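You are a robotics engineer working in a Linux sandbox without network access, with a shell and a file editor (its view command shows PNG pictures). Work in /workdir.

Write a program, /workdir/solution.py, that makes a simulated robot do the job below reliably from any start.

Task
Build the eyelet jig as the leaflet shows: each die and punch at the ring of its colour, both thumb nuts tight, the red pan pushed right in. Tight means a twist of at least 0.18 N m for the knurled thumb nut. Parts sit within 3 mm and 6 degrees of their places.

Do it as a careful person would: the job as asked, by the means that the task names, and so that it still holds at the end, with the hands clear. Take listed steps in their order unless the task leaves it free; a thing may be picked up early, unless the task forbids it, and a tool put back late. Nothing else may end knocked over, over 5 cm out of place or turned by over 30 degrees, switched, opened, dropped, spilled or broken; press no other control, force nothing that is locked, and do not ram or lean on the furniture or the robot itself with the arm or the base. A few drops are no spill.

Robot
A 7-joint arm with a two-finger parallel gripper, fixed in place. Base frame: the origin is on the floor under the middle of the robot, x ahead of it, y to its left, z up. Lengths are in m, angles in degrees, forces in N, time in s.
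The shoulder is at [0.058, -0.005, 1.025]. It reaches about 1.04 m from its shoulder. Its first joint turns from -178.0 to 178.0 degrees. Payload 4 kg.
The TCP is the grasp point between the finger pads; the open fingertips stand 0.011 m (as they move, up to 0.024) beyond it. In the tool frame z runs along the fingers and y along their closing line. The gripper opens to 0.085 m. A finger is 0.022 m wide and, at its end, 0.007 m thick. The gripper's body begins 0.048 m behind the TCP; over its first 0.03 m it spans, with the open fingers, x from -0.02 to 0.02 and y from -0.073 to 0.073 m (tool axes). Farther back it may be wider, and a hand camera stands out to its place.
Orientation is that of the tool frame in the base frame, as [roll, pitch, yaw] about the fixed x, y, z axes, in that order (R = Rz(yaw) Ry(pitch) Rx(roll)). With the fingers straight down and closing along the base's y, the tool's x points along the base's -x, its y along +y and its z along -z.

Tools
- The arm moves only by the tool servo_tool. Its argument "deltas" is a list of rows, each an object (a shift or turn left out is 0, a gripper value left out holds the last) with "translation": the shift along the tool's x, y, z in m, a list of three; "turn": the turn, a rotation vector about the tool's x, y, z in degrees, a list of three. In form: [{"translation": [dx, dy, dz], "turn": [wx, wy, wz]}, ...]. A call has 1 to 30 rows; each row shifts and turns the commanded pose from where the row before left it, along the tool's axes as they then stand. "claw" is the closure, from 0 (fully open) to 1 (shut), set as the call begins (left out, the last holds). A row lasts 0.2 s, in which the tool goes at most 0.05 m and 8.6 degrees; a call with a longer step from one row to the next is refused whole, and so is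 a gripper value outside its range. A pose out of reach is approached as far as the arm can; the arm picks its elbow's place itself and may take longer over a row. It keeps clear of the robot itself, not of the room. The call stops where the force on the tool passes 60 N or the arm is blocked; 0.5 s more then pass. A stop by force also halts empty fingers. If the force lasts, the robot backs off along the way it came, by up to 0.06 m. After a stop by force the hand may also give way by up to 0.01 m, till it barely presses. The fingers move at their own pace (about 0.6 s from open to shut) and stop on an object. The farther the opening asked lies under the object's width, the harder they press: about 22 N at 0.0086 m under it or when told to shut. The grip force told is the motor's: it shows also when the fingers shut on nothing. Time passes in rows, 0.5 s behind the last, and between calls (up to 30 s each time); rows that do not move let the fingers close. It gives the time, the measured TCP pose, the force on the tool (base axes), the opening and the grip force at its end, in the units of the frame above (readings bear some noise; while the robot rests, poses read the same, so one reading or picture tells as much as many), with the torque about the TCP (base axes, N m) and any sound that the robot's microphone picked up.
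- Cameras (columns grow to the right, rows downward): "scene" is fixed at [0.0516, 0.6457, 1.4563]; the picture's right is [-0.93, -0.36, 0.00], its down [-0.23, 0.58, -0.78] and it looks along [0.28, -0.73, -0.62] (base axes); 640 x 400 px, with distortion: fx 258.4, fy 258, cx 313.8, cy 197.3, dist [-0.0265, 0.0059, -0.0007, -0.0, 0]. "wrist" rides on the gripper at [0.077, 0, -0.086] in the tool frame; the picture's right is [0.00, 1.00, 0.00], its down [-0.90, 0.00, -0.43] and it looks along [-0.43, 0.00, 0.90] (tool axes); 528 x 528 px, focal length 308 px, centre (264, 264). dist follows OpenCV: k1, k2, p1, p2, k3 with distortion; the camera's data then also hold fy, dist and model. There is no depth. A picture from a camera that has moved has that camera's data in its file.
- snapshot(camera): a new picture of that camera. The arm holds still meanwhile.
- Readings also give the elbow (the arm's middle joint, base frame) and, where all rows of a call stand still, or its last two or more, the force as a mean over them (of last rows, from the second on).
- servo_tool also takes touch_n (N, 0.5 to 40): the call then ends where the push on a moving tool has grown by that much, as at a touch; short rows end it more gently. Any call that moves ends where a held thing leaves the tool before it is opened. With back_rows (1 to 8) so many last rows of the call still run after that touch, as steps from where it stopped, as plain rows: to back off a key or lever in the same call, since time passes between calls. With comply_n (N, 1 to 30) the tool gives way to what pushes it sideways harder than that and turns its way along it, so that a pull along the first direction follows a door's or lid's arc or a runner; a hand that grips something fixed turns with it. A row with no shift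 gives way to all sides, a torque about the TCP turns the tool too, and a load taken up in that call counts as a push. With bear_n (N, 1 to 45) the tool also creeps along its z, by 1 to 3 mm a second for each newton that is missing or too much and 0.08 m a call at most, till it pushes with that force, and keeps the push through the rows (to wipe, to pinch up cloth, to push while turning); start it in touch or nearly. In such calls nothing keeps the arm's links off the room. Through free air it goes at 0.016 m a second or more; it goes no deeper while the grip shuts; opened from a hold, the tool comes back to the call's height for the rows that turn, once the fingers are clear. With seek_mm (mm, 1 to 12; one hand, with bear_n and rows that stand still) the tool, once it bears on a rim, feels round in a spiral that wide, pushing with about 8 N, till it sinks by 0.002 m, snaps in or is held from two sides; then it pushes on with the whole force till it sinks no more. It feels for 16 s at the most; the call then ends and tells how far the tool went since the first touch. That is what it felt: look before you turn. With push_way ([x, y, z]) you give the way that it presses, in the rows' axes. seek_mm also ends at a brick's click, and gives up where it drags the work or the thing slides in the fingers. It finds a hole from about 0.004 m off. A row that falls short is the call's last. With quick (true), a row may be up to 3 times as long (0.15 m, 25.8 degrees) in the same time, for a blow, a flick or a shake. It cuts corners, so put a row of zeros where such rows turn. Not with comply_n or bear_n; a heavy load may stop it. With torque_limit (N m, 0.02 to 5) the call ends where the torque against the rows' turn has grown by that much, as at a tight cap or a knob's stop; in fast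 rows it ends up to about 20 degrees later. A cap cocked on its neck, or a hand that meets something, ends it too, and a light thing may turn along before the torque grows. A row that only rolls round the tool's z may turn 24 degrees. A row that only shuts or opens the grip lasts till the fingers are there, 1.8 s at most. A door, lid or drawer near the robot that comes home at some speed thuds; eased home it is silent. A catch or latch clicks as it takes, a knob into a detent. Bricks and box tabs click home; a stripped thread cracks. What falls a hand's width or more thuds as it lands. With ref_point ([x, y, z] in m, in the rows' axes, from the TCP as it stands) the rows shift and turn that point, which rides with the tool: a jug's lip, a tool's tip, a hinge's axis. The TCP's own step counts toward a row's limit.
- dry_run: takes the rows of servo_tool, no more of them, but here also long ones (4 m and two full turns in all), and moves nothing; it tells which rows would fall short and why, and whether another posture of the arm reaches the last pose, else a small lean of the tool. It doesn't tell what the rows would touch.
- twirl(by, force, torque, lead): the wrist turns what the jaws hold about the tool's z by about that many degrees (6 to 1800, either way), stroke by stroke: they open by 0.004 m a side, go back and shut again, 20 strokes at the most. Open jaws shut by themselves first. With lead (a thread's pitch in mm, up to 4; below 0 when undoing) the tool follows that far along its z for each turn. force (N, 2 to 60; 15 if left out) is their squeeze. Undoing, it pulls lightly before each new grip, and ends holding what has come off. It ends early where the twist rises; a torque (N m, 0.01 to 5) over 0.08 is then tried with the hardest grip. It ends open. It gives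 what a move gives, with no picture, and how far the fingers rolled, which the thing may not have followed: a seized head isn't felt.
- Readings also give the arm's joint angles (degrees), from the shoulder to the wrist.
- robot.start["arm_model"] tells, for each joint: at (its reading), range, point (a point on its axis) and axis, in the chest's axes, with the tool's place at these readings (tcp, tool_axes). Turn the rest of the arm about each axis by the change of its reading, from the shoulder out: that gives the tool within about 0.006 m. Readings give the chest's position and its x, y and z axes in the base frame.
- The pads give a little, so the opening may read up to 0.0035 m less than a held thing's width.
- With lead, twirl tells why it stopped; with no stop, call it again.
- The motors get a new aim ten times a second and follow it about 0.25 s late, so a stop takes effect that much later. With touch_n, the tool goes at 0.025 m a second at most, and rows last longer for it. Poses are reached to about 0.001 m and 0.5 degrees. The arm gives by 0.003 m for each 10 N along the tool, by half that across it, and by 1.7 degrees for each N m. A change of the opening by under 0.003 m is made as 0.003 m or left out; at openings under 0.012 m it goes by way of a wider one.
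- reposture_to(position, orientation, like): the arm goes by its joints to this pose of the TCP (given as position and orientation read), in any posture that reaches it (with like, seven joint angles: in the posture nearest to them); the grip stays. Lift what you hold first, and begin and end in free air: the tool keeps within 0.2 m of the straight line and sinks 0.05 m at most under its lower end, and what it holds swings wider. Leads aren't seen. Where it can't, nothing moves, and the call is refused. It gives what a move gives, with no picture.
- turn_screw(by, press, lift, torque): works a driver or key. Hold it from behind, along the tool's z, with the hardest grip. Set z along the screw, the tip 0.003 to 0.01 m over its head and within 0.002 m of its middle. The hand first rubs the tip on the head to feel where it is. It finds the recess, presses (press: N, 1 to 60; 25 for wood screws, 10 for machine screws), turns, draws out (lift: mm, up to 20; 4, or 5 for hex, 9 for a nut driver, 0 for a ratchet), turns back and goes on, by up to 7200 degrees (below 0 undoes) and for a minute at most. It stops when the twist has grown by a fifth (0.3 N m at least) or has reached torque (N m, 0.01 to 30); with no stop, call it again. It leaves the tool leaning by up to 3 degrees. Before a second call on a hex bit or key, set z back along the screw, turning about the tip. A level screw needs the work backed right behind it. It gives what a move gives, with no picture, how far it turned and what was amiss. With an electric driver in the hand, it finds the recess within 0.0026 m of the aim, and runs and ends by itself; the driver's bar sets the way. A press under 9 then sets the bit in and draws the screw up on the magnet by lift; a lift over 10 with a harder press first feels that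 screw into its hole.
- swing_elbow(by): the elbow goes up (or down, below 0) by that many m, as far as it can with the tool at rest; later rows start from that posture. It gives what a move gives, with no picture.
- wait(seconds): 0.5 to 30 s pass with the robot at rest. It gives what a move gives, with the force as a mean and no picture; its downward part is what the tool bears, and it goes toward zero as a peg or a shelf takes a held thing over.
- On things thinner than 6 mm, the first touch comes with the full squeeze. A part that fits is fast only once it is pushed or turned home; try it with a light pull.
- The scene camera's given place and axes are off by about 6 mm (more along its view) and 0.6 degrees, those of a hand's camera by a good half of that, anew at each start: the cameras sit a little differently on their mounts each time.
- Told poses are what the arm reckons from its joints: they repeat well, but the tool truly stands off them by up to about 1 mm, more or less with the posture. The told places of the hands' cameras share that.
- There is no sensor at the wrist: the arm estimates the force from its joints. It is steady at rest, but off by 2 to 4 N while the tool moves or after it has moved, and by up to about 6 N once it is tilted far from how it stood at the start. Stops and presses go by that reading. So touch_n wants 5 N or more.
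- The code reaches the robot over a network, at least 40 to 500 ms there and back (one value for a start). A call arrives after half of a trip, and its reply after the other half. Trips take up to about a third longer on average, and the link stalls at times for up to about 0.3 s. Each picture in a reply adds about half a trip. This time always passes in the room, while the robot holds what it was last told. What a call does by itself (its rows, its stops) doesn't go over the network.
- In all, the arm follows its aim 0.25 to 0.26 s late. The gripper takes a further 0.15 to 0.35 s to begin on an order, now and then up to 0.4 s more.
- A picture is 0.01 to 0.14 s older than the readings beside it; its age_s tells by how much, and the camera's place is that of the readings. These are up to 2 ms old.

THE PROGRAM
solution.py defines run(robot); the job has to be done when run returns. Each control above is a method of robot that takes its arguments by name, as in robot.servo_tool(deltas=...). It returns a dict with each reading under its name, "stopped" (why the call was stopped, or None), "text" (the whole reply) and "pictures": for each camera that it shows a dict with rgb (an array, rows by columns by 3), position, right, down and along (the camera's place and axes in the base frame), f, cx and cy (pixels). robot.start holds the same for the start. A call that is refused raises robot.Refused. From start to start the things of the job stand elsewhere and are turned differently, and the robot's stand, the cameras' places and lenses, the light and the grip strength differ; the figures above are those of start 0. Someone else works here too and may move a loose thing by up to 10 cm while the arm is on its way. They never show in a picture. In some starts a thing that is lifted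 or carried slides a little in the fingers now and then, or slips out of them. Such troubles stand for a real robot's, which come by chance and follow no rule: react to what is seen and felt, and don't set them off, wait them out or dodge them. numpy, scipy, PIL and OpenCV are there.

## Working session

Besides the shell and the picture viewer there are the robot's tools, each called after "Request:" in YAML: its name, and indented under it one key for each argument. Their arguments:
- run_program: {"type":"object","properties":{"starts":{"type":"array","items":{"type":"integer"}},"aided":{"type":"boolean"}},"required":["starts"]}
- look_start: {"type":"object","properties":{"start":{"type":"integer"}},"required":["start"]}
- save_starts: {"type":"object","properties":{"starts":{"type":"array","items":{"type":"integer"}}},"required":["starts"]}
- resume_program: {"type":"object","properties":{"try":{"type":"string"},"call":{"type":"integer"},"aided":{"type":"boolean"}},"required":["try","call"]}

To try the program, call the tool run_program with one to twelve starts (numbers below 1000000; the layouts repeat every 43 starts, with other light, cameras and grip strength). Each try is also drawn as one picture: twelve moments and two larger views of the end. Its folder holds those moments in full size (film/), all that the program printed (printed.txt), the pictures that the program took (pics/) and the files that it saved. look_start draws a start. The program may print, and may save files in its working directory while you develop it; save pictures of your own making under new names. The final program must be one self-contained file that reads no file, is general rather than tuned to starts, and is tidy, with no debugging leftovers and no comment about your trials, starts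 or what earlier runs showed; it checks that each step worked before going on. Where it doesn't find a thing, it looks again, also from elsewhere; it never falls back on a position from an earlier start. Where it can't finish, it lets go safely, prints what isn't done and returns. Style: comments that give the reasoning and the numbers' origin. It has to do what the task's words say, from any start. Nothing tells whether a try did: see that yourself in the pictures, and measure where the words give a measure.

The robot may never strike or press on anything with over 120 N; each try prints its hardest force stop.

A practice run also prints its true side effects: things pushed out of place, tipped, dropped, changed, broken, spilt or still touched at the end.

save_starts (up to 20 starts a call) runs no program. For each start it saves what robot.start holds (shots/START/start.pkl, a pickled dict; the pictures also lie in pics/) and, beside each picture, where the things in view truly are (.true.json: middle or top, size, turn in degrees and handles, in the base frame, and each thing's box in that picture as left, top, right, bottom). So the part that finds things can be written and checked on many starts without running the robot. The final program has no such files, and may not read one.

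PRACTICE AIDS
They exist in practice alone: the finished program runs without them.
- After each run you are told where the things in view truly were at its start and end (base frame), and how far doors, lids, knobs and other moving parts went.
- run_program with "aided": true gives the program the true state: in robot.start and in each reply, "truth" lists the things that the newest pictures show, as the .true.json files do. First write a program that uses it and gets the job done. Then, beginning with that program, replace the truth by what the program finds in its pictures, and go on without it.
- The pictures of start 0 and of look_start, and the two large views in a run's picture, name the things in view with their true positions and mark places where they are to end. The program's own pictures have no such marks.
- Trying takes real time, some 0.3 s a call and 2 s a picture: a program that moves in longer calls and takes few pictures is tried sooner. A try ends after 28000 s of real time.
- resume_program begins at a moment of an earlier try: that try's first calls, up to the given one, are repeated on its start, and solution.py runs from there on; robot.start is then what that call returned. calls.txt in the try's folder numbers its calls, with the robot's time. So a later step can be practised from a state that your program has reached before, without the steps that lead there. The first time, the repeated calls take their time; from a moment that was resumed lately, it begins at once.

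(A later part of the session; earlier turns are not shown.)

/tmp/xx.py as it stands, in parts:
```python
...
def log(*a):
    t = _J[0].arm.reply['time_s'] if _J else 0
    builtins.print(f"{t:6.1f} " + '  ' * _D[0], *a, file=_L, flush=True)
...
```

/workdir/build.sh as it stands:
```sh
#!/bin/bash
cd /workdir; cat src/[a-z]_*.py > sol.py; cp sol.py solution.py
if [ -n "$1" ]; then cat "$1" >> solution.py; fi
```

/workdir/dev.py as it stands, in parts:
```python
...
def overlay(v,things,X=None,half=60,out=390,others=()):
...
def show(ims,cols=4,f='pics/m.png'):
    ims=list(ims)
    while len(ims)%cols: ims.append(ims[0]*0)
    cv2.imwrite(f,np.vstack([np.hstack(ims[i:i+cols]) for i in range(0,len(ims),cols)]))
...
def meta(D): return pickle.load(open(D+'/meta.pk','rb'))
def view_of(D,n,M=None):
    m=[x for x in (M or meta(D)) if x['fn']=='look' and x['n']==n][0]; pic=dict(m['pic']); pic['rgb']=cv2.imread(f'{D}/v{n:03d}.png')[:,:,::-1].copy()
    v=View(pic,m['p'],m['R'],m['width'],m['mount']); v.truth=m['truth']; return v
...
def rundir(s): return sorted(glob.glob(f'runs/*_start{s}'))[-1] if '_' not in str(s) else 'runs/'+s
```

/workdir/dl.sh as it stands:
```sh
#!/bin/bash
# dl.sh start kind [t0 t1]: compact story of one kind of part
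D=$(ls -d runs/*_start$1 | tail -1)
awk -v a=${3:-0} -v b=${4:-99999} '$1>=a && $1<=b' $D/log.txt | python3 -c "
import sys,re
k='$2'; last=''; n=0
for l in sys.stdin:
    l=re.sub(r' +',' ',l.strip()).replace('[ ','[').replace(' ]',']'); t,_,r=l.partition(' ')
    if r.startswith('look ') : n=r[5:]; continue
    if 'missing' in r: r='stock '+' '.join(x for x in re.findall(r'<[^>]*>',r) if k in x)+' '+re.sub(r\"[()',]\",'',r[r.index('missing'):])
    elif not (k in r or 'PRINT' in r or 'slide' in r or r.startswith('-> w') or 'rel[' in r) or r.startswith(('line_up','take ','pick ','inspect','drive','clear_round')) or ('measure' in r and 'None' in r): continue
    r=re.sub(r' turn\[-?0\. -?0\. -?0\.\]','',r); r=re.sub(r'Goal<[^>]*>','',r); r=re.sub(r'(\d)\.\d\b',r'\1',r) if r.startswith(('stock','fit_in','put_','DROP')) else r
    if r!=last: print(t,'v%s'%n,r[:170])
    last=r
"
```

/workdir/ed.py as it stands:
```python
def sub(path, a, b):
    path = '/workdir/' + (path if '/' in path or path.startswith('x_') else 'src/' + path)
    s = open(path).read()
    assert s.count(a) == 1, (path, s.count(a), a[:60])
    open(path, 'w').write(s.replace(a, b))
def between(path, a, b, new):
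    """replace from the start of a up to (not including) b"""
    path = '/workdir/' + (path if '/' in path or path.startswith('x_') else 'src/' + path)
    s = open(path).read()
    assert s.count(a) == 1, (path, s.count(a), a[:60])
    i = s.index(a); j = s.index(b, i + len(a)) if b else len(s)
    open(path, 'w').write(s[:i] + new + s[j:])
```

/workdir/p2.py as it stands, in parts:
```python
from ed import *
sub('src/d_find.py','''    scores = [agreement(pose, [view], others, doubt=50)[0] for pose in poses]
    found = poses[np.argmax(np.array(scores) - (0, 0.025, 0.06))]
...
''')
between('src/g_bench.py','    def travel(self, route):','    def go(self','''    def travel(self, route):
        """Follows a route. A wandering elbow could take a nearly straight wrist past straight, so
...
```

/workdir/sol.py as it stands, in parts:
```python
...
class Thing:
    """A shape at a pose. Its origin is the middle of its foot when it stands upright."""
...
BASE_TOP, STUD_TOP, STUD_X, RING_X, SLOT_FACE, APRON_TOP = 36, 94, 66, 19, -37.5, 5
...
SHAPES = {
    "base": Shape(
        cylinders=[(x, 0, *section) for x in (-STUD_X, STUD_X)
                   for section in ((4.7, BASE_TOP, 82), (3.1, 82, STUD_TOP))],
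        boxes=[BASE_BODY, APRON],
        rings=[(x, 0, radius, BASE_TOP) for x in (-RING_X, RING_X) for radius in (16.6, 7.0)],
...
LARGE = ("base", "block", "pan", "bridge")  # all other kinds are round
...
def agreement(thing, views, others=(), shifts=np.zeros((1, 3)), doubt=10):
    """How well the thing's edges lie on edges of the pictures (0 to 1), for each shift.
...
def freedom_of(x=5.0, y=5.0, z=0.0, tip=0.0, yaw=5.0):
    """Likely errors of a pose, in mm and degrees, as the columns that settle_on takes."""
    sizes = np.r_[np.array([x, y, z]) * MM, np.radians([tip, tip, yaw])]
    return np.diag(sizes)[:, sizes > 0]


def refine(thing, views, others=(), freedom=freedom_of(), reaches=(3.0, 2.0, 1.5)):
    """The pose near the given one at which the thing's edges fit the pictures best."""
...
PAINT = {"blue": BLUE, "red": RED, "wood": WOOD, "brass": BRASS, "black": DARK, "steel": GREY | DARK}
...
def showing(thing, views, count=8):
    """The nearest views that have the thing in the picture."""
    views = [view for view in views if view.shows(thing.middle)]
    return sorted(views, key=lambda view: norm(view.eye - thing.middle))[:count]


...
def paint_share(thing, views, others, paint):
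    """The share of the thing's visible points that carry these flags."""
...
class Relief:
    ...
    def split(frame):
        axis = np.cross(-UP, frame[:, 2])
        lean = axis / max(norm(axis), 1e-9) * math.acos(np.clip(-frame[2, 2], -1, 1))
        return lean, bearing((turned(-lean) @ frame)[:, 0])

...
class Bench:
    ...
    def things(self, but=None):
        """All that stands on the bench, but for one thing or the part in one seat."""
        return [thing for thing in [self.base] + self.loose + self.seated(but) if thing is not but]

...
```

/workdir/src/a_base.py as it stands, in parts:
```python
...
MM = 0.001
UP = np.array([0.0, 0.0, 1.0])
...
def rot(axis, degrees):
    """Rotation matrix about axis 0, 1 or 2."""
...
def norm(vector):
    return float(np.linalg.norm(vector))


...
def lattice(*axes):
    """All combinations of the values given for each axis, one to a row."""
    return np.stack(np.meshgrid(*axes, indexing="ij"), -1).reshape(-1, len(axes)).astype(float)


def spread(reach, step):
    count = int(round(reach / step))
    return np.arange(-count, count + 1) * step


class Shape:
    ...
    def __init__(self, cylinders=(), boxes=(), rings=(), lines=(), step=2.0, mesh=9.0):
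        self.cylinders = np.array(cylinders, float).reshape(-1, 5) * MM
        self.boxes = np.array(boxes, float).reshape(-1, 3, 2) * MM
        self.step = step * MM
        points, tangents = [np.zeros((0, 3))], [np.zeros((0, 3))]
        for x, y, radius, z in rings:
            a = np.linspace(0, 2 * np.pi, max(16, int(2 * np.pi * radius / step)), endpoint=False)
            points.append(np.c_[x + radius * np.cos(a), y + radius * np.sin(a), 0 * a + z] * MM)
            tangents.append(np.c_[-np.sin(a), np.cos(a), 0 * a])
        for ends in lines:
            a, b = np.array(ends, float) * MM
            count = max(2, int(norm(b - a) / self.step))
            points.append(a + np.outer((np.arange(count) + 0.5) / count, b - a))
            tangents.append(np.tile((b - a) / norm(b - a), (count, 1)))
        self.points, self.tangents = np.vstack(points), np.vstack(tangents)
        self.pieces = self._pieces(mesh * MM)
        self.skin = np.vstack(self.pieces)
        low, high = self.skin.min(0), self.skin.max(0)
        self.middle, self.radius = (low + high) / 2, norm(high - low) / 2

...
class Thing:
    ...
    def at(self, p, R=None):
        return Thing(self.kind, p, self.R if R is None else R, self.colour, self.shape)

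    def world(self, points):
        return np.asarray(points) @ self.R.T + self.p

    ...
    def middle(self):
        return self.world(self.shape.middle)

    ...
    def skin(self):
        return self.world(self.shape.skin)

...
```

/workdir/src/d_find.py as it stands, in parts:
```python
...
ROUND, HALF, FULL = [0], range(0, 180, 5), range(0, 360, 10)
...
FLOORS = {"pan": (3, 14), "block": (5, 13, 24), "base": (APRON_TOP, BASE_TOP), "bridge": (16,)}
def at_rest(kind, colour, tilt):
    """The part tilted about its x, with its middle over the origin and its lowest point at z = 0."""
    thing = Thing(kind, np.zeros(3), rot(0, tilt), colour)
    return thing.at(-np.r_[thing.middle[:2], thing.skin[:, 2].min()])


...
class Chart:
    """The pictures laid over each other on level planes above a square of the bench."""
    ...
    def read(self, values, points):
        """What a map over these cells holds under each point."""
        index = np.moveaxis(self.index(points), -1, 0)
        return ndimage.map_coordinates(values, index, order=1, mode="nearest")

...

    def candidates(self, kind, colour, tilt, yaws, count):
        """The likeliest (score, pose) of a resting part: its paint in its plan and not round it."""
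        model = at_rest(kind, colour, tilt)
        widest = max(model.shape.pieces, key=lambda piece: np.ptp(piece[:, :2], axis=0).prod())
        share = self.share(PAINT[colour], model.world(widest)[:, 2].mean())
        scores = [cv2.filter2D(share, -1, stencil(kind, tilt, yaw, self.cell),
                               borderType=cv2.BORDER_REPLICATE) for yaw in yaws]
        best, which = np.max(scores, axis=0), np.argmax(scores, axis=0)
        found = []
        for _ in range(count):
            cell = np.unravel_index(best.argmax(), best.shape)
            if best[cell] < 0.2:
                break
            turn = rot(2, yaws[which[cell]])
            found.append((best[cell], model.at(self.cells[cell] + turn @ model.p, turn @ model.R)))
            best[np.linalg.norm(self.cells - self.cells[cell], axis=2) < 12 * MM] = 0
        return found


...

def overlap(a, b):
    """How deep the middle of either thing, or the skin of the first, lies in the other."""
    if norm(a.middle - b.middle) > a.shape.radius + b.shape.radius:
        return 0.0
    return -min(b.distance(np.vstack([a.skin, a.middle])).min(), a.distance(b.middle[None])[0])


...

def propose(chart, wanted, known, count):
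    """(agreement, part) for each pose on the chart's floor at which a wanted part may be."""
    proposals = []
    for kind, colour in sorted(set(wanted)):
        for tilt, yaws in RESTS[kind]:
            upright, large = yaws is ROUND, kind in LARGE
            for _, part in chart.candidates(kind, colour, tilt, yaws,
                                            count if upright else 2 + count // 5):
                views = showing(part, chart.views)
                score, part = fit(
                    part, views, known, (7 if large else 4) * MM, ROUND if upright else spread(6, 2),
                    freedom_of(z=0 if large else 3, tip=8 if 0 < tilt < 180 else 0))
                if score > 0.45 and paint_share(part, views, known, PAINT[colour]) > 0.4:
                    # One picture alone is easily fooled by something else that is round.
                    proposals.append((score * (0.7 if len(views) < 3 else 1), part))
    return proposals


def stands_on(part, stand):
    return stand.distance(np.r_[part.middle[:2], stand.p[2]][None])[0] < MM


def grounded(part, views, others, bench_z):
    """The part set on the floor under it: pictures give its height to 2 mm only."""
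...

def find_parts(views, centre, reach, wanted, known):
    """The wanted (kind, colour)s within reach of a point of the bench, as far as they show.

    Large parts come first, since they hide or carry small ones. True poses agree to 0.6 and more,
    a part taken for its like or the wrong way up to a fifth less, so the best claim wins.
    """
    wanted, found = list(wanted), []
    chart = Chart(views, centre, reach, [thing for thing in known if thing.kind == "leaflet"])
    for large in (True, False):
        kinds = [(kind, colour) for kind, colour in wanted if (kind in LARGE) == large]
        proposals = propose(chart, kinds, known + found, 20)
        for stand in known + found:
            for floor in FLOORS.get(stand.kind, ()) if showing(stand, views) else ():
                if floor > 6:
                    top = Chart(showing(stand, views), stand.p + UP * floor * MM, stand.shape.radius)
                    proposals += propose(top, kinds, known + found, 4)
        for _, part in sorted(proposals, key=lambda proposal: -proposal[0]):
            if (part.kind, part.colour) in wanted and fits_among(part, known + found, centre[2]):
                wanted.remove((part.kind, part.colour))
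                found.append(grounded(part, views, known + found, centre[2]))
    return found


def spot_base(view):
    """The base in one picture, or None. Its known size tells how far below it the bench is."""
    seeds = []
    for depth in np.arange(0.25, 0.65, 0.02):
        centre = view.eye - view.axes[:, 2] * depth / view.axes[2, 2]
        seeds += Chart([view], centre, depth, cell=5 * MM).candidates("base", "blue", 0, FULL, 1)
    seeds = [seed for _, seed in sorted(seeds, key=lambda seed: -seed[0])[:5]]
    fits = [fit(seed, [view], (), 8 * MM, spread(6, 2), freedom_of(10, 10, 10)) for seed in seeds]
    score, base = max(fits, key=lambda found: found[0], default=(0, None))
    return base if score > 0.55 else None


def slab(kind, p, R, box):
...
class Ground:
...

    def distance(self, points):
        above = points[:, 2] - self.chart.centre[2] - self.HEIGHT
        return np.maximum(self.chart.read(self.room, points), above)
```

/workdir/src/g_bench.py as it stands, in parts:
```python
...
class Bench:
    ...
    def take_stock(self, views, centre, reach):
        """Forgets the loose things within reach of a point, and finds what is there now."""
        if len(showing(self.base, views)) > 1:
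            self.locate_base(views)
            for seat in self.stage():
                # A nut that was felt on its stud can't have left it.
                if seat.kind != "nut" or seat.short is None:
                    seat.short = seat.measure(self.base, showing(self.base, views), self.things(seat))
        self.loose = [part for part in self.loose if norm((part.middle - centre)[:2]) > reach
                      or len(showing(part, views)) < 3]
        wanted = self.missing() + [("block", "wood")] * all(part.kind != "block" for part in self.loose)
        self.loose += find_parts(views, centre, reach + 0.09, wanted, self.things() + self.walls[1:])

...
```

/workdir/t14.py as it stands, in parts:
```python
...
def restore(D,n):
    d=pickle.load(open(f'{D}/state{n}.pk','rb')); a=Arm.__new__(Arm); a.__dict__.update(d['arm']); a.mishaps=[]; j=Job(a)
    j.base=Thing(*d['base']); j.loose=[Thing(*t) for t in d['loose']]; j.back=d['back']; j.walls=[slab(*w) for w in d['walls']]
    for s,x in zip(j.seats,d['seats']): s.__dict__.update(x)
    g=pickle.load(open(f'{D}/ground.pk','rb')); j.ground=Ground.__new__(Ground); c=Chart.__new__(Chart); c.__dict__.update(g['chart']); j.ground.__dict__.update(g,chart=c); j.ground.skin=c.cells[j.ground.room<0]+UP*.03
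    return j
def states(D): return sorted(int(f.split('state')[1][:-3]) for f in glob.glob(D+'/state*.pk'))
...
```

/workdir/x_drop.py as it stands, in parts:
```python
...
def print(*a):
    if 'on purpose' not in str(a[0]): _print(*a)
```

View /workdir/pics/m.png

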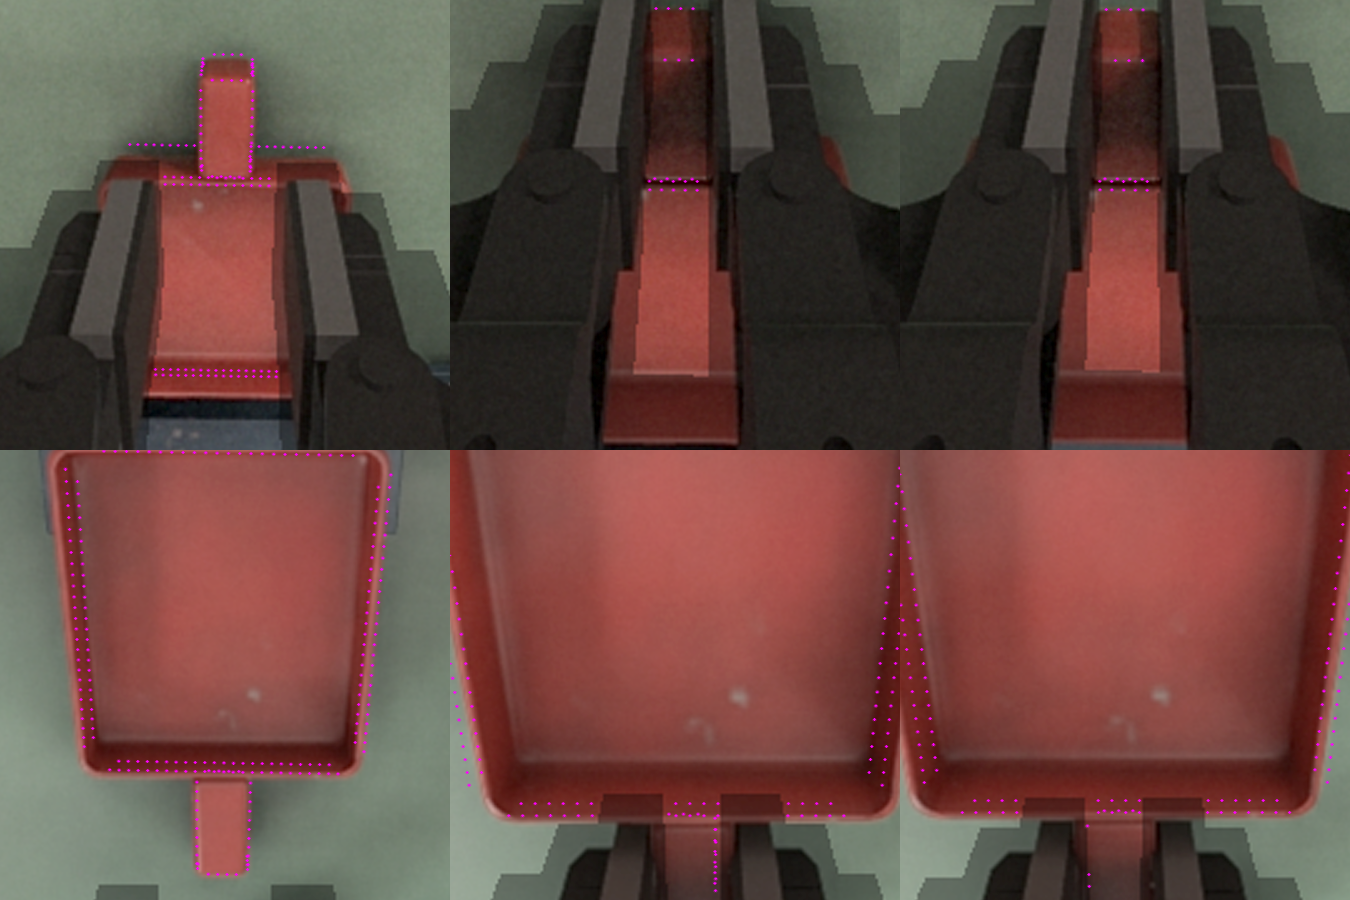

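```bash
cd /workdir; ./dl.sh 138 spacer 600 1000 | cut -c1-210; echo; grep -h "PRINT Setback" runs/02[2-5]_*/log.txt | sed 's/^ *[0-9.]* *//; s/[0-9.]\+/N/g' | cut -c1-90 | sort | uniq -c | sort -rn
```

```text
607.4 v0 -> w18.8 f19.9 held[-0.4 0. 36.3]
607.4 v72 fit spacer 0.80 d[-0.1 -0.3 0.]
615.4 v72 DROP <spacer [643. 103 853] y32 t0> rel [-66 0 113]
639.6 v76 measure [steel spacer -66] 0.0 a0.67 p0.64
639.6 v76 stock <spacer [658 -91 740] y-0 t0> <spacer [642. 103. 776] y-88 t0> missing []
639.6 v76 fasten [steel spacer -66]
658.3 v77 -> w18.8 f19.9 held[0.1 0. 28.3]
659.7 v77 -> True rel[-0.1 0.1 -0.]
663.4 v78 measure [steel spacer -66] 0 a0.58 p0.39
663.4 v78 fit_in <spacer [658 -91 740] y-0 t0> G(h-90 t0 held[0. 0. 28])  [steel spacer 66]
675.2 v79 fit spacer 0.84 d[-0.5 -0.2 0.]
685.1 v79 -> w18.3 f20.1 held[-0. 0. 29.1]
685.1 v80 fit spacer 0.75 d[0.1 -0. -0.]
690.0 v80 PRINT Setback: stopped in row 13: the held thing left the tool
715.5 v84 stock <spacer [707. -31 749] y1 t90> <spacer [642. 103 776] y-88 t0> missing []
715.5 v84 put_aside <spacer [707. -31 749] y1 t90>
715.5 v84 slide <base [594.5 56.5 740.3] y-98 t0> G(h-88 t0 held[0. 0. 36.7])
741.1 v85 -> w74.8 f20.1 held[-0.1 0. 36.4]
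768.2 v90 stock <spacer [707. -31 749] y1 t90> <spacer [602 119 776] y-98 t0> missing []
768.2 v90 put_aside <spacer [707. -31 749] y1 t90>
779.2 v91 fit spacer 0.58 d[0.1 -0.2 0.] turn[-0. 0. 0.1]
790.0 v91 -> w29.9 f19.9 held[0.1 -15. 21.5]
790.0 v92 fit spacer 0.66 d[0.1 1. 0.]
791.8 v92 put_down 
793.4 v92 PRINT Setback: stopped in row 6: the held thing left the tool
820.2 v96 stock <spacer [707 -43 749] y-2 t90> <spacer [602 119 776] y-98 t0> missing []
820.2 v96 put_aside <spacer [707 -43 749] y-2 t90>
831.9 v97 fit spacer 0.56 d[0.3 0.3 0.1] turn[0.1 0. -0.2]
842.9 v97 -> w29.9 f20.4 held[4.2 -15. 21.3]
842.9 v98 fit spacer 0.47 d[0.3 -0. 0.1]
844.6 v98 put_down 
851.3 v99 fit_held spacer 0.62 d[0.1 -0. -1.2]
865.2 v100 fit spacer 0.68 d[-0.1 0.3 -0.]
887.5 v104 stock <spacer [644 -113 749] y30 t89> <spacer [602 119 776] y-98 t0> missing []
887.5 v104 put_aside <spacer [644 -113 749] y30 t89>
905.1 v105 fit spacer 0.76 d[-0.1 0.1 0.] turn[0. 0. -0.5]
914.1 v105 -> w18.8 f19.7 held[-18.9 -0. 17.4]
914.1 v106 fit spacer 0.62 d[-0.3 -0.6 0.]
915.9 v106 put_down 
920.0 v107 fit_held spacer 0.74 d[0.2 0.5 0.1]
932.6 v108 fit spacer 0.74 d[-0.1 -0.1 0.]
957.5 v112 stock <spacer [637 -199 750.] y90 t91> <spacer [602 119 776] y-98 t0> missing []
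957.5 v112 put_aside <spacer [637 -199 750.] y90 t91>
974.3 v113 fit spacer 0.73 d[0. -0.1 0.] turn[-0. 0. 0.2]
982.4 v113 -> w18.8 f20.1 held[-18.9 -0. 16.4]
982.4 v114 fit spacer 0.57 d[-1.3 0.1 0.]
984.1 v114 put_down 
986.4 v114 PRINT Setback: stopped in row 9: the held thing left the tool
991.5 v114 PRINT Not done: steel spacer, steel bridge, steel nut, steel nut, brass punch, black punch

     30 PRINT Setback: the nut can't be gripped
     21 PRINT Setback: stopped in row N: the held thing left the tool
      9 PRINT Setback: the base is not to be seen
      8 PRINT Setback: the pan is not where it was
      6 PRINT Setback: the black punch can't be gripped
      6 PRINT Setback: out of reach
      5 PRINT Setback: stopped in row N: the force on the tool changed by as much as was asked
      4 PRINT Setback: the pan has turned in the fingers
      3 PRINT Setback: the nut has moved
      3 PRINT Setback: the brass punch has turned in the fingers
      2 PRINT Setback: the spacer is not where it was
      2 PRINT Setback: the pan does not go in
      2 PRINT Setback: the fingers missed the black die
      1 PRINT Setback: the spacer has moved
      1 PRINT Setback: the nut is not where it was
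      1 PRINT Setback: the fingers missed the spacer
      1 PRINT Setback: the fingers missed the nut
      1 PRINT Setback: the fingers missed the bridge
      1 PRINT Setback: the fingers missed the brass die
      1 PRINT Setback: the bridge is not where it was
      1 PRINT Setback: the black die slipped out
      1 PRINT Setback: the black die has moved
      1 PRINT Setback: something is under the brass die
      1 PRINT Setback: no spacer is to be seen
```

```bash
cd /workdir; ./dl.sh 144 nut 900 | cut -c1-190 | head -50
```

```text
901.0 v0 -> w25.5 f32.3 held[-0.1 0. 26.7]
901.0 v0 screw_down [steel nut -66]
1113.6 v112 put_aside <nut [555 -182 739] y0 t0>
1113.6 v112 PRINT Setback: the nut can't be gripped
1148.3 v116 stock <nut [555 -182 739] y0 t0> <nut [573 265 821] y-90 t0> missing []
1148.3 v116 put_aside <nut [555 -182 739] y0 t0>
1148.3 v116 PRINT Setback: the nut can't be gripped
1180.9 v120 stock <nut [555 -182 739] y0 t0> <nut [573 265 821] y-90 t0> missing []
1180.9 v120 put_aside <nut [555 -182 739] y0 t0>
1180.9 v120 PRINT Setback: the nut can't be gripped
1215.2 v124 stock <nut [555 -182 739] y0 t0> <nut [573 265 821] y-90 t0> missing []
1215.2 v124 put_aside <nut [555 -182 739] y0 t0>
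1215.2 v124 PRINT Setback: the nut can't be gripped
1254.2 v128 stock <nut [555 -182 739] y0 t0> <nut [573 265 821] y-90 t0> missing []
1254.2 v128 put_aside <nut [555 -182 739] y0 t0>
1254.2 v128 PRINT Setback: the nut can't be gripped
1290.4 v132 stock <nut [555 -182 739] y0 t0> <nut [573 265 821] y-90 t0> missing []
1290.4 v132 put_aside <nut [555 -182 739] y0 t0>
1290.4 v132 PRINT Setback: the nut can't be gripped
1323.0 v136 stock <nut [555 -182 739] y0 t0> <nut [573 265 821] y-90 t0> missing []
1323.0 v136 put_aside <nut [555 -182 739] y0 t0>
1323.0 v136 PRINT Setback: the nut can't be gripped
1361.6 v140 stock <nut [555 -182 739] y0 t0> <nut [573 265 821] y-90 t0> missing []
1361.6 v140 put_aside <nut [555 -182 739] y0 t0>
1361.6 v140 PRINT Setback: the nut can't be gripped
1400.3 v144 stock <nut [555 -182 739] y0 t0> <nut [573 265 821] y-90 t0> missing []
1400.3 v144 put_aside <nut [555 -182 739] y0 t0>
1400.3 v144 PRINT Setback: the nut can't be gripped
1425.6 v144 PRINT Not done: steel nut, brass punch, black punch
```

```bash
cd /workdir; ./dl.sh 144 nut 600 900 | cut -c1-190 | tail -22; cat dev.py | head -90; grep -n "survey" -A3 runs/025_start144/log.txt | cut -c1-100 | tail -30
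```

```text
665.6 v80 fit nut 0.21 d[-1.4 1.8 -0.]
669.3 v80 PRINT Setback: the nut has moved
691.8 v84 stock <nut [525 6 739] y0 t0> <nut [666 250 737] y-0 t0> missing []
691.8 v84 fit_in <nut [666 250 737] y-0 t0> G(h180 t0 held[-9. 0. 28])  [steel nut -66]
710.9 v85 fit nut 0.45 d[1.2 0.1 0.]
710.9 v85 PRINT Setback: the nut is not where it was
732.2 v89 stock <nut [525 6 739] y0 t0> <nut [666 250 736] y-0 t0> missing []
732.2 v89 fit_in <nut [666 250 736] y-0 t0> G(h180 t0 held[-9. 0. 28])  [steel nut -66]
752.4 v90 fit nut 0.46 d[-0.9 -0.8 0.]
762.2 v90 -> w25.5 f32.9 held[-8.6 0. 28.4]
762.2 v91 fit nut 0.25 d[-2.5 -0. 0.]
766.1 v91 PRINT Setback: the nut has moved
788.0 v95 stock <nut [525 6 739] y0 t0> missing [nut steel]
818.8 v105 stock <nut [525 5 739] y0 t0> <nut [555 -182 739] y0 t0> missing []
818.8 v105 fit_in <nut [525 5 739] y0 t0> G(h-90 t0 held[0. 0. 26])  [steel nut -66]
856.8 v106 fit nut 0.67 d[0.2 0.8 -0.]
866.3 v106 -> w26.0 f32.7 held[-0.4 0. 26.5]
866.3 v107 fit nut 0.69 d[-0.3 0. 0.]
874.4 v108 fit_held nut 0.37 d[-0.1 0.2 -0.6]
875.9 v109 fit_held nut 0.43 d[0.8 0. -0.7]
882.0 v109 -> True rel[0.4 -0.4 7.2]
885.6 v110 fasten [steel nut -66]
import pickle,numpy as np,cv2,glob,json,os
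import sol as S
from sol import *
np.set_printoptions(precision=2,suppress=True,linewidth=170)
def load(f,mount,width=0.085):
    d=pickle.load(open(f,'rb')); v=View(d['pic'],d['p'],d['R'],d.get('width',width),mount); v.truth=d.get('truth'); v.name=f; return v
def overlay(v,things,X=None,half=60,out=390,others=()):
    if X is None: c=v.centre; half=264
    else: c=v.project(np.array(X))
    s=out/(2*half); M=np.array([[s,0,out/2-c[0]*s],[0,s,out/2-c[1]*s]])
    im=cv2.warpAffine((v.rgb*(0.6+0.4*v.clear[...,None])).astype('u1')[:,:,::-1],M,(out,out),flags=cv2.INTER_CUBIC)
    im=(255*(im/255.)**0.75).astype('u1')
    for t in things:
        p,n=v.outline(t,list(things)+list(others))
        if len(p):
            for u in v.project(t.world(p))@M[:,:2].T+M[:,2]: cv2.circle(im,tuple(np.round(u*16).astype(int)),14 if s>1.5 else 8,(255,0,255),-1,cv2.LINE_AA,4)
    return im
def show(ims,cols=4,f='pics/m.png'):
    ims=list(ims)
    while len(ims)%cols: ims.append(ims[0]*0)
    cv2.imwrite(f,np.vstack([np.hstack(ims[i:i+cols]) for i in range(0,len(ims),cols)]))
KINDS={'eyelet jig base':('base','blue'),'slug pan':('pan','red'),'brass die':('die','brass'),'black die':('die','black'),'brass punch':('punch','brass'),'black punch':('punch','black'),
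       'guide bridge':('bridge','steel'),'spacer tube':('spacer','steel'),'knurled thumb nut':('nut','steel'),'punch block':('block','wood')}
def from_truth(t):
    k,c=KINDS[t['name']]; R=rot(2,t['yaw'])@rot(0,t['tilt']); th=Thing(k,[0,0,0],R,c)
    return th.at(np.array(t['centre'])-R@th.shape.middle)
def dataset():
    return sorted(glob.glob('runs/01[12]_start*'),key=lambda s:int(s.split('start')[1]))
def truth_of(D):
    T={}
    for f in sorted(glob.glob(D+'/*.pkl')):
        for t in pickle.load(open(f,'rb'))['truth']: T[(t['name'],tuple(t['centre']))]=t
    return list(T.values())
def scene(D,pat='[CSW]*'):
    m=np.load(D+'/mount.npy'); mount=m[:6].copy(); T=truth_of(D)
    th=[from_truth(t) for t in T if t['name'] in KINDS]; th=[t.at(t.p+[0,0,m[6]-.74]) for t in th]
    return [load(f,mount) for f in sorted(glob.glob(D+'/'+pat+'.pkl'))],th,m[6],T
def layout_truth(s):
    T={}
    for k in (s,s+43):
        for c in('scene','wrist'):
            f=f'shots/{k}/pics/000_{c}.true.json'
            if os.path.exists(f):
                for t in json.load(open(f))['things']: T[(t['name'],tuple(t['centre']))]=t
    for D in dataset():
        if int(D.split('start')[1])%43==s:
            for t in truth_of(D): T[(t['name'],tuple(t['centre']))]=t
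    return list(T.values())
PAL={GREEN:(70,130,70),BLUE:(220,120,30),RED:(40,40,230),WOOD:(70,140,200),BRASS:(0,240,255),GREY:(170,170,170),BROWN:(70,80,110)}
def flagim(f):
    im=np.zeros(f.shape+(3,),'u1')
    for k,c in PAL.items(): im[f&k>0]=c
    im[f&DARK>0]=(60,0,60)
    return im
def meta(D): return pickle.load(open(D+'/meta.pk','rb'))
def view_of(D,n,M=None):
    m=[x for x in (M or meta(D)) if x['fn']=='look' and x['n']==n][0]; pic=dict(m['pic']); pic['rgb']=cv2.imread(f'{D}/v{n:03d}.png')[:,:,::-1].copy()
    v=View(pic,m['p'],m['R'],m['width'],m['mount']); v.truth=m['truth']; return v
def T_(t): return Thing(t[0],t[1],t[2],t[3]) if t[0] in SHAPES else None
def rundir(s): return sorted(glob.glob(f'runs/*_start{s}'))[-1] if '_' not in str(s) else 'runs/'+s
10:  65.7  survey .
11-  65.7    take_stock . . 0.34
12-  65.7      fit base 0.81 d[-0. -0. -0.] turn[ 0. -0.  0.]
13-  65.7      measure [red pan 0] None a-0.11 p0.00
--
337: 788.0      survey
338- 793.7        look 96
339- 795.8        look 97
340- 797.9        look 98
```

```bash
cd /workdir; python3 - <<'E'
from dev import *
D=rundir('144'); M=meta(D); V=[view_of(D,n,M) for n in range(96,106)]
p=Thing('nut',[.555,-.182,.739],colour='steel'); vs=showing(p,V); print(len(vs),[round(agreement(p,[v])[0],2) for v in vs],agreement(p,vs),paint_share(p,vs,[],PAINT['steel']))
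for n in (79,84,89,91,95,105):
    print(n,[(t['centre'],t['tilt']) for x in M if x['fn']=='look' and x['n']==n for t in x['truth'] if 'thumb' in t['name']])
q=Thing('nut',[.666,.250,.737],colour='steel')
show([overlay(v,[p],p.middle,40,300) for v in vs[:4]]+[overlay(view_of(D,n,M),[q],q.middle,50,300) for n in (86,88,90,91)]+[overlay(view_of(D,n,M),[],q.middle,70,300) for n in (92,93,94,95)],4)
E
```

```text
3 [np.float64(0.52), np.float64(0.44), np.float64(0.45)] [0.49] 0.5655172413793104
79 [([0.666, 0.251, 0.751], 46), ([0.524, 0.006, 0.747], 0)]
84 [([0.666, 0.252, 0.751], 46), ([0.524, 0.006, 0.747], 0)]
89 [([0.666, 0.252, 0.751], 46), ([0.524, 0.006, 0.747], 0)]
91 [([0.666, 0.252, 0.751], 46), ([0.524, 0.006, 0.747], 0)]
95 [([0.666, 0.251, 0.751], 45), ([0.524, 0.006, 0.747], 0)]
105 [([0.666, 0.251, 0.751], 45), ([0.524, 0.006, 0.747], 0)]
```

View /workdir/pics/m.png

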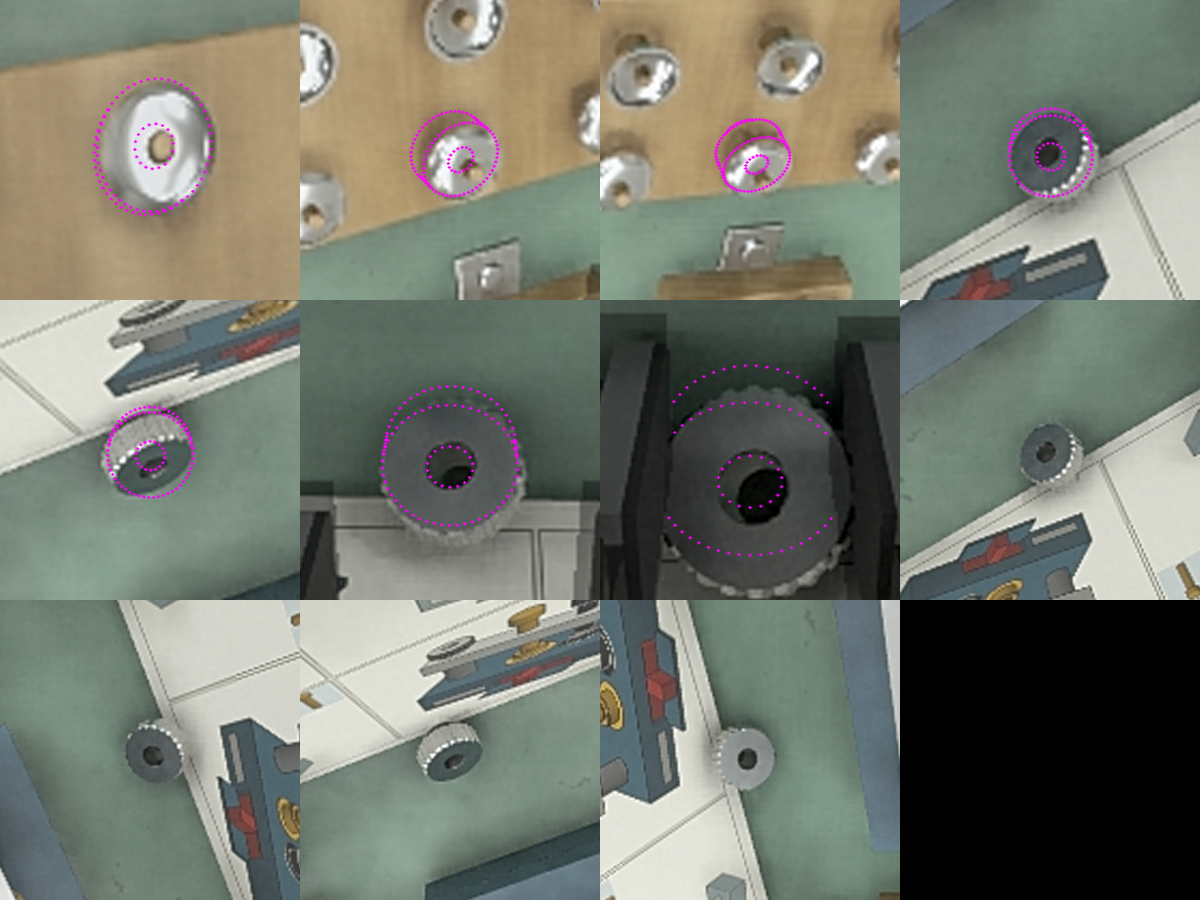

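```bash
cd /workdir; cp -r src bak/src_e; python3 - <<'E'
from ed import *
sub('a_base.py','''        self.skin = np.vstack(self.pieces)
''','''        self.skin = np.vstack(self.pieces)
        self.widest = max(self.pieces, key=lambda piece: np.ptp(piece[:, :2], axis=0).prod()).mean(0)
''')
sub('d_find.py','''    def candidates(self, kind, colour, tilt, yaws, count):
        """The likeliest (score, pose) of a resting part: its paint in its plan and not round it."""
        model = at_rest(kind, colour, tilt)
        widest = max(model.shape.pieces, key=lambda piece: np.ptp(piece[:, :2], axis=0).prod())
        share = self.share(PAINT[colour], model.world(widest)[:, 2].mean())
''','''    def candidates(self, kind, colour, tilt, yaws, count, rise=0.0):
        """The likeliest (score, pose) of a resting part: its paint in its plan and not round it."""
        model = at_rest(kind, colour, tilt)
        model = model.at(model.p + UP * rise)
        share = self.share(PAINT[colour], model.world(model.shape.widest)[2])
''')
between('d_find.py','def overlap(a, b):','def propose(chart','''def gap(part, other):
    """How far the part's skin and axis are from the other thing; below zero inside it."""
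    axis = part.world(np.linspace(0, 2, 5)[:, None] * part.shape.middle * UP)
    return min(other.distance(np.vstack([part.skin, axis])).min(), part.distance(other.middle[None])[0])


def fits_among(part, others, bench_z, props=1, slack=0.0):
    """Whether the part can be there: sunk in nothing, and touching so many things or the bench.

    Heights are good to 3 mm and a leaflet's place to 6 mm. The block's shape is solid, so its
    holes are allowed for.
    """
    sunk = {"die": 13 * MM, "punch": 21 * MM}.get(part.kind, 0) if part.tilt < 10 else 0
    gaps = np.array([part.skin[:, 2].min() - bench_z] + [gap(part, other) for other in others])
    errors = np.array([3] + [6 if other.kind == "leaflet" else 3 for other in others]) * MM + slack
    holes = np.array([0] + [sunk * (other.kind == "block") for other in others])
    return (gaps > -errors - holes).all() and (gaps < errors + 2 * MM).sum() >= props


''')
sub('d_find.py','''def stands_on(part, stand):''','''def propose_leaning(chart, kind, colour, known):
    """The same for a round part that leans on something or lies across it. Patches of its paint at
    any height up to the studs' tell where its head may be; then every direction is tried."""
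    head, bench_z, proposals, tried = SHAPES[kind].widest, chart.centre[2], [], []
    seeds = [seed for height in np.arange(8, STUD_TOP + 12, 8) * MM
             for seed in chart.candidates(kind, colour, 0, ROUND, 8, height - head[2])]
    step, shifts = 12 if kind == "punch" else 20, lattice(spread(4, 2), spread(4, 2), spread(6, 3)) * MM
    turns = [rot(2, yaw) @ rot(0, tilt) for yaw, tilt in lattice(range(0, 360, step), range(10, 180, step))]
    for _, seed in sorted(seeds, key=lambda seed: -seed[0]):
        centre, views = seed.world(head), showing(seed, chart.views, 4)
        near = [thing for thing in known if thing.distance(centre[None])[0] < 2 * seed.shape.radius]
        if (len(tried) == 8 or len(views) < 3 or any(norm(centre - there) < 12 * MM for there in tried)
                or min([thing.distance(centre[None])[0] for thing in near], default=0) < 3 * MM):
            continue
        tried.append(centre)
        trials = [seed.at(centre - turn @ head, turn) for turn in turns]
        trials = [trial for trial in trials if fits_among(trial, near, bench_z, 1, 6 * MM)]
        scores = [agreement(trial, views, near, shifts) for trial in trials]
        for trial, score in sorted(zip(trials, scores), key=lambda pair: -pair[1].max())[:5]:
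            part = refine(trial.at(trial.p + shifts[score.argmax()]), views, near,
                          freedom_of(z=5, tip=10, yaw=10), (4.0, 3.0, 3.0, 2.0, 1.5))
            score = agreement(part, views, near)[0]
            if (score > 0.5 and paint_share(part, views, near, PAINT[colour]) > 0.4
                    and fits_among(part, near, bench_z, 1 + (part.skin[:, 2].min() < bench_z + 3 * MM))):
                # So much freedom gains a wrong pose some agreement too.
                proposals.append((score - 0.04, part))
    return proposals


def stands_on(part, stand):''')
between('d_find.py','''    wanted, found = list(wanted), []
''','def spot_base','''    wanted, found = list(wanted), []
    chart = Chart(views, centre, reach, [thing for thing in known if thing.kind == "leaflet"])

    def resting(large):
        kinds = [(kind, colour) for kind, colour in wanted if (kind in LARGE) == large]
        proposals = propose(chart, kinds, known + found, 20)
        for stand in known + found:
            for floor in FLOORS.get(stand.kind, ()) if showing(stand, views) else ():
                if floor > 6:
                    top = Chart(showing(stand, views), stand.p + UP * floor * MM, stand.shape.radius)
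                    proposals += propose(top, kinds, known + found, 4)
        return proposals

    def claim(proposals, least=0.0):
        for score, part in sorted(proposals, key=lambda proposal: -proposal[0]):
            if (score > least and (part.kind, part.colour) in wanted
                    and fits_among(part, known + found, centre[2])):
                wanted.remove((part.kind, part.colour))
                found.append(grounded(part, views, known + found, centre[2]))

    claim(resting(large=True))
    small = resting(large=False)
    claim(small, 0.6)
    claim(small + [proposal for kind, colour in sorted(set(wanted)) if kind not in LARGE
                   for proposal in propose_leaning(chart, kind, colour, known + found)])
    return found


''')
E
./build.sh; cat > t22.py <<'E'
# t22.py start n0 n1 kind colour : find_parts on logged views, with what the job knew
from t14 import *
def known_at(D,n):
    S_=[s for s in states(D)]; L=open(D+'/log.txt').read().split('\n'); last=None
    for l in L:
        w=l.split()
        if len(w)>2 and w[1]=='STEP': last=int(w[2])
        if len(w)>2 and w[1]=='look' and int(w[2])>=n: break
    return restore(D,last)
if __name__=='__main__':
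  for a in sys.argv[1:]:
    s,n0,n1,kind,col=a.split('/'); D=rundir(s); M=meta(D); V=[view_of(D,n,M) for n in range(int(n0),int(n1)+1)]; j=known_at(D,int(n0))
    T={tuple(t['centre']):t for v in V for t in v.truth if KINDS.get(t['name'])==(kind,col)}; print(a,[(t['centre'],t['tilt']) for t in T.values()])
    known=[t for t in j.things() if (t.kind,t.colour)!=(kind,col) or not any(t is p for p in j.loose)]+j.walls[1:]
    c=np.mean([v.tool_p+v.tool_R[:,2]*.2 for v in V],0); c[2]=j.base.p[2]; t=time.time()
    F=find_parts(V,c if len(V)<5 else j.base.p,.17 if len(V)<5 else .43,[(kind,col)]*(2 if col=='steel' and len(V)>4 and kind!='bridge' else 1),known)
    for f in F: print('   ',f,np.round(f.middle*1000),f'tilt {f.tilt:.0f} a{agreement(f,showing(f,V),known)[0]:.2f}')
    print(f'    {time.time()-t:.0f}s')
E
export OMP_NUM_THREADS=1; python3 t22.py 144/81/84/nut/steel 144/92/95/nut/steel 144/96/105/nut/steel 130/26/29/pan/red 143/18/21/pan/red
```

```text
144/81/84/nut/steel [([0.666, 0.252, 0.751], 46), ([0.524, 0.006, 0.747], 0)]
    nut [669. 251. 751.] tilt 49 a0.64
    13s
144/92/95/nut/steel [([0.666, 0.251, 0.751], 45), ([0.524, 0.006, 0.747], 0)]
    nut [668. 250. 751.] tilt 48 a0.58
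    14s
144/96/105/nut/steel [([0.666, 0.251, 0.751], 45), ([0.524, 0.006, 0.747], 0)]
    nut [525.   6. 747.] tilt 0 a0.76
    nut [ 556. -182.  747.] tilt 0 a0.54
    6s
130/26/29/pan/red [([0.484, 0.201, 0.751], 5)]
    pan [485. 201. 747.] tilt 0 a0.79
    2s
143/18/21/pan/red [([0.533, 0.05, 0.751], 5)]
    pan [535.  51. 747.] tilt 0 a0.76
    3s
```

```bash
cd /workdir; python3 - <<'E'
from ed import *
sub('d_find.py','def propose_leaning(chart, kind, colour, known):','def propose_leaning(chart, kind, colour, known, foreign):')
sub('d_find.py','''             for seed in chart.candidates(kind, colour, 0, ROUND, 8, height - head[2])]''','''             for seed in chart.candidates(kind, colour, 0, ROUND, 20, height - head[2])
             if not foreign(seed[1])]''')
sub('d_find.py','def find_parts(views, centre, reach, wanted, known):','def find_parts(views, centre, reach, wanted, known, ground=None):')
sub('d_find.py','''    def resting(large):''','''    def foreign(part):
        """Deeper among strange things than a small part's own blot on the map would be."""
        return ground and part.kind not in LARGE and ground.depth(part.middle) > 18 * MM

    def resting(large):''')
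sub('d_find.py','''            if (score > least and (part.kind, part.colour) in wanted
''','''            if (score > least and (part.kind, part.colour) in wanted and not foreign(part)
''')
sub('d_find.py','propose_leaning(chart, kind, colour, known + found)])','propose_leaning(chart, kind, colour, known + found, foreign)])')
sub('d_find.py','''    def distance(self, points):
        above =''','''    def depth(self, point):
        return -self.chart.read(self.room, point[None])[0]

    def distance(self, points):
        above =''')
sub('g_bench.py','''        self.loose += find_parts(views, centre, reach + 0.09, wanted, self.things() + self.walls[1:])''','''        self.loose += find_parts(views, centre, reach + 0.09, wanted, self.things() + self.walls[1:],
                                 self.ground)''')
E
sed -i "s/else 1),known)/else 1),known,j.ground)/" t22.py; ./build.sh; export OMP_NUM_THREADS=1; python3 t22.py 144/96/105/nut/steel; python3 - <<'E'
from t22 import *
D=rundir('144'); j=known_at(D,96); print(j.ground.depth(np.array([.556,-.182,.747])))
M=meta(D); V=[view_of(D,n,M) for n in range(96,106)]; print(len(showing(Thing('nut',[.666,.251,.745]),V)))
for s,a in (('130',26),('143',18),('138',18),('138',29),('143',33),('130',36)):
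    D=rundir(s); M=meta(D); V=[view_of(D,n,M) for n in range(a,a+4)]; j=known_at(D,a); known=[t for t in j.things() if t.kind!='pan']
    c=np.mean([v.tool_p+v.tool_R[:,2]*.2 for v in V],0); c[2]=j.base.p[2]
    p=find_parts(V,c,.17,[('pan','red')],known)[0]; l=refine(p,V,known,freedom_of(z=3,tip=5),(4.,3.,2.,1.5))
    print(s,[t['tilt'] for t in V[0].truth if 'pan' in t['name']],f'{agreement(p,V,known)[0]:.2f} -> {agreement(l,V,known)[0]:.2f} tilt {l.tilt:.1f} gap {gap(p,j.base)*1000:.1f} {gap(l,j.base)*1000:.1f} low {(l.skin[:,2].min()-c[2])*1000:.1f}')
E
```

```text
144/96/105/nut/steel [([0.666, 0.251, 0.751], 45), ([0.524, 0.006, 0.747], 0)]
    nut [525.   6. 747.] tilt 0 a0.76
    nut [668. 251. 751.] tilt 49 a0.65
    26s
0.02623938815757862
7
130 [5] 0.79 -> 0.84 tilt 4.6 gap -2.0 -0.2 low -0.1
143 [5] 0.76 -> 0.81 tilt 6.5 gap -2.0 1.8 low -0.7
138 [4] 0.76 -> 0.81 tilt 6.3 gap -2.0 1.3 low -1.5
138 [4] 0.81 -> 0.85 tilt 4.2 gap -2.0 -0.8 low -0.2
143 [5] 0.80 -> 0.83 tilt 2.1 gap -2.0 -2.0 low 0.8
130 [0] 0.83 -> 0.84 tilt 2.4 gap 44.8 44.4 low -2.8
```

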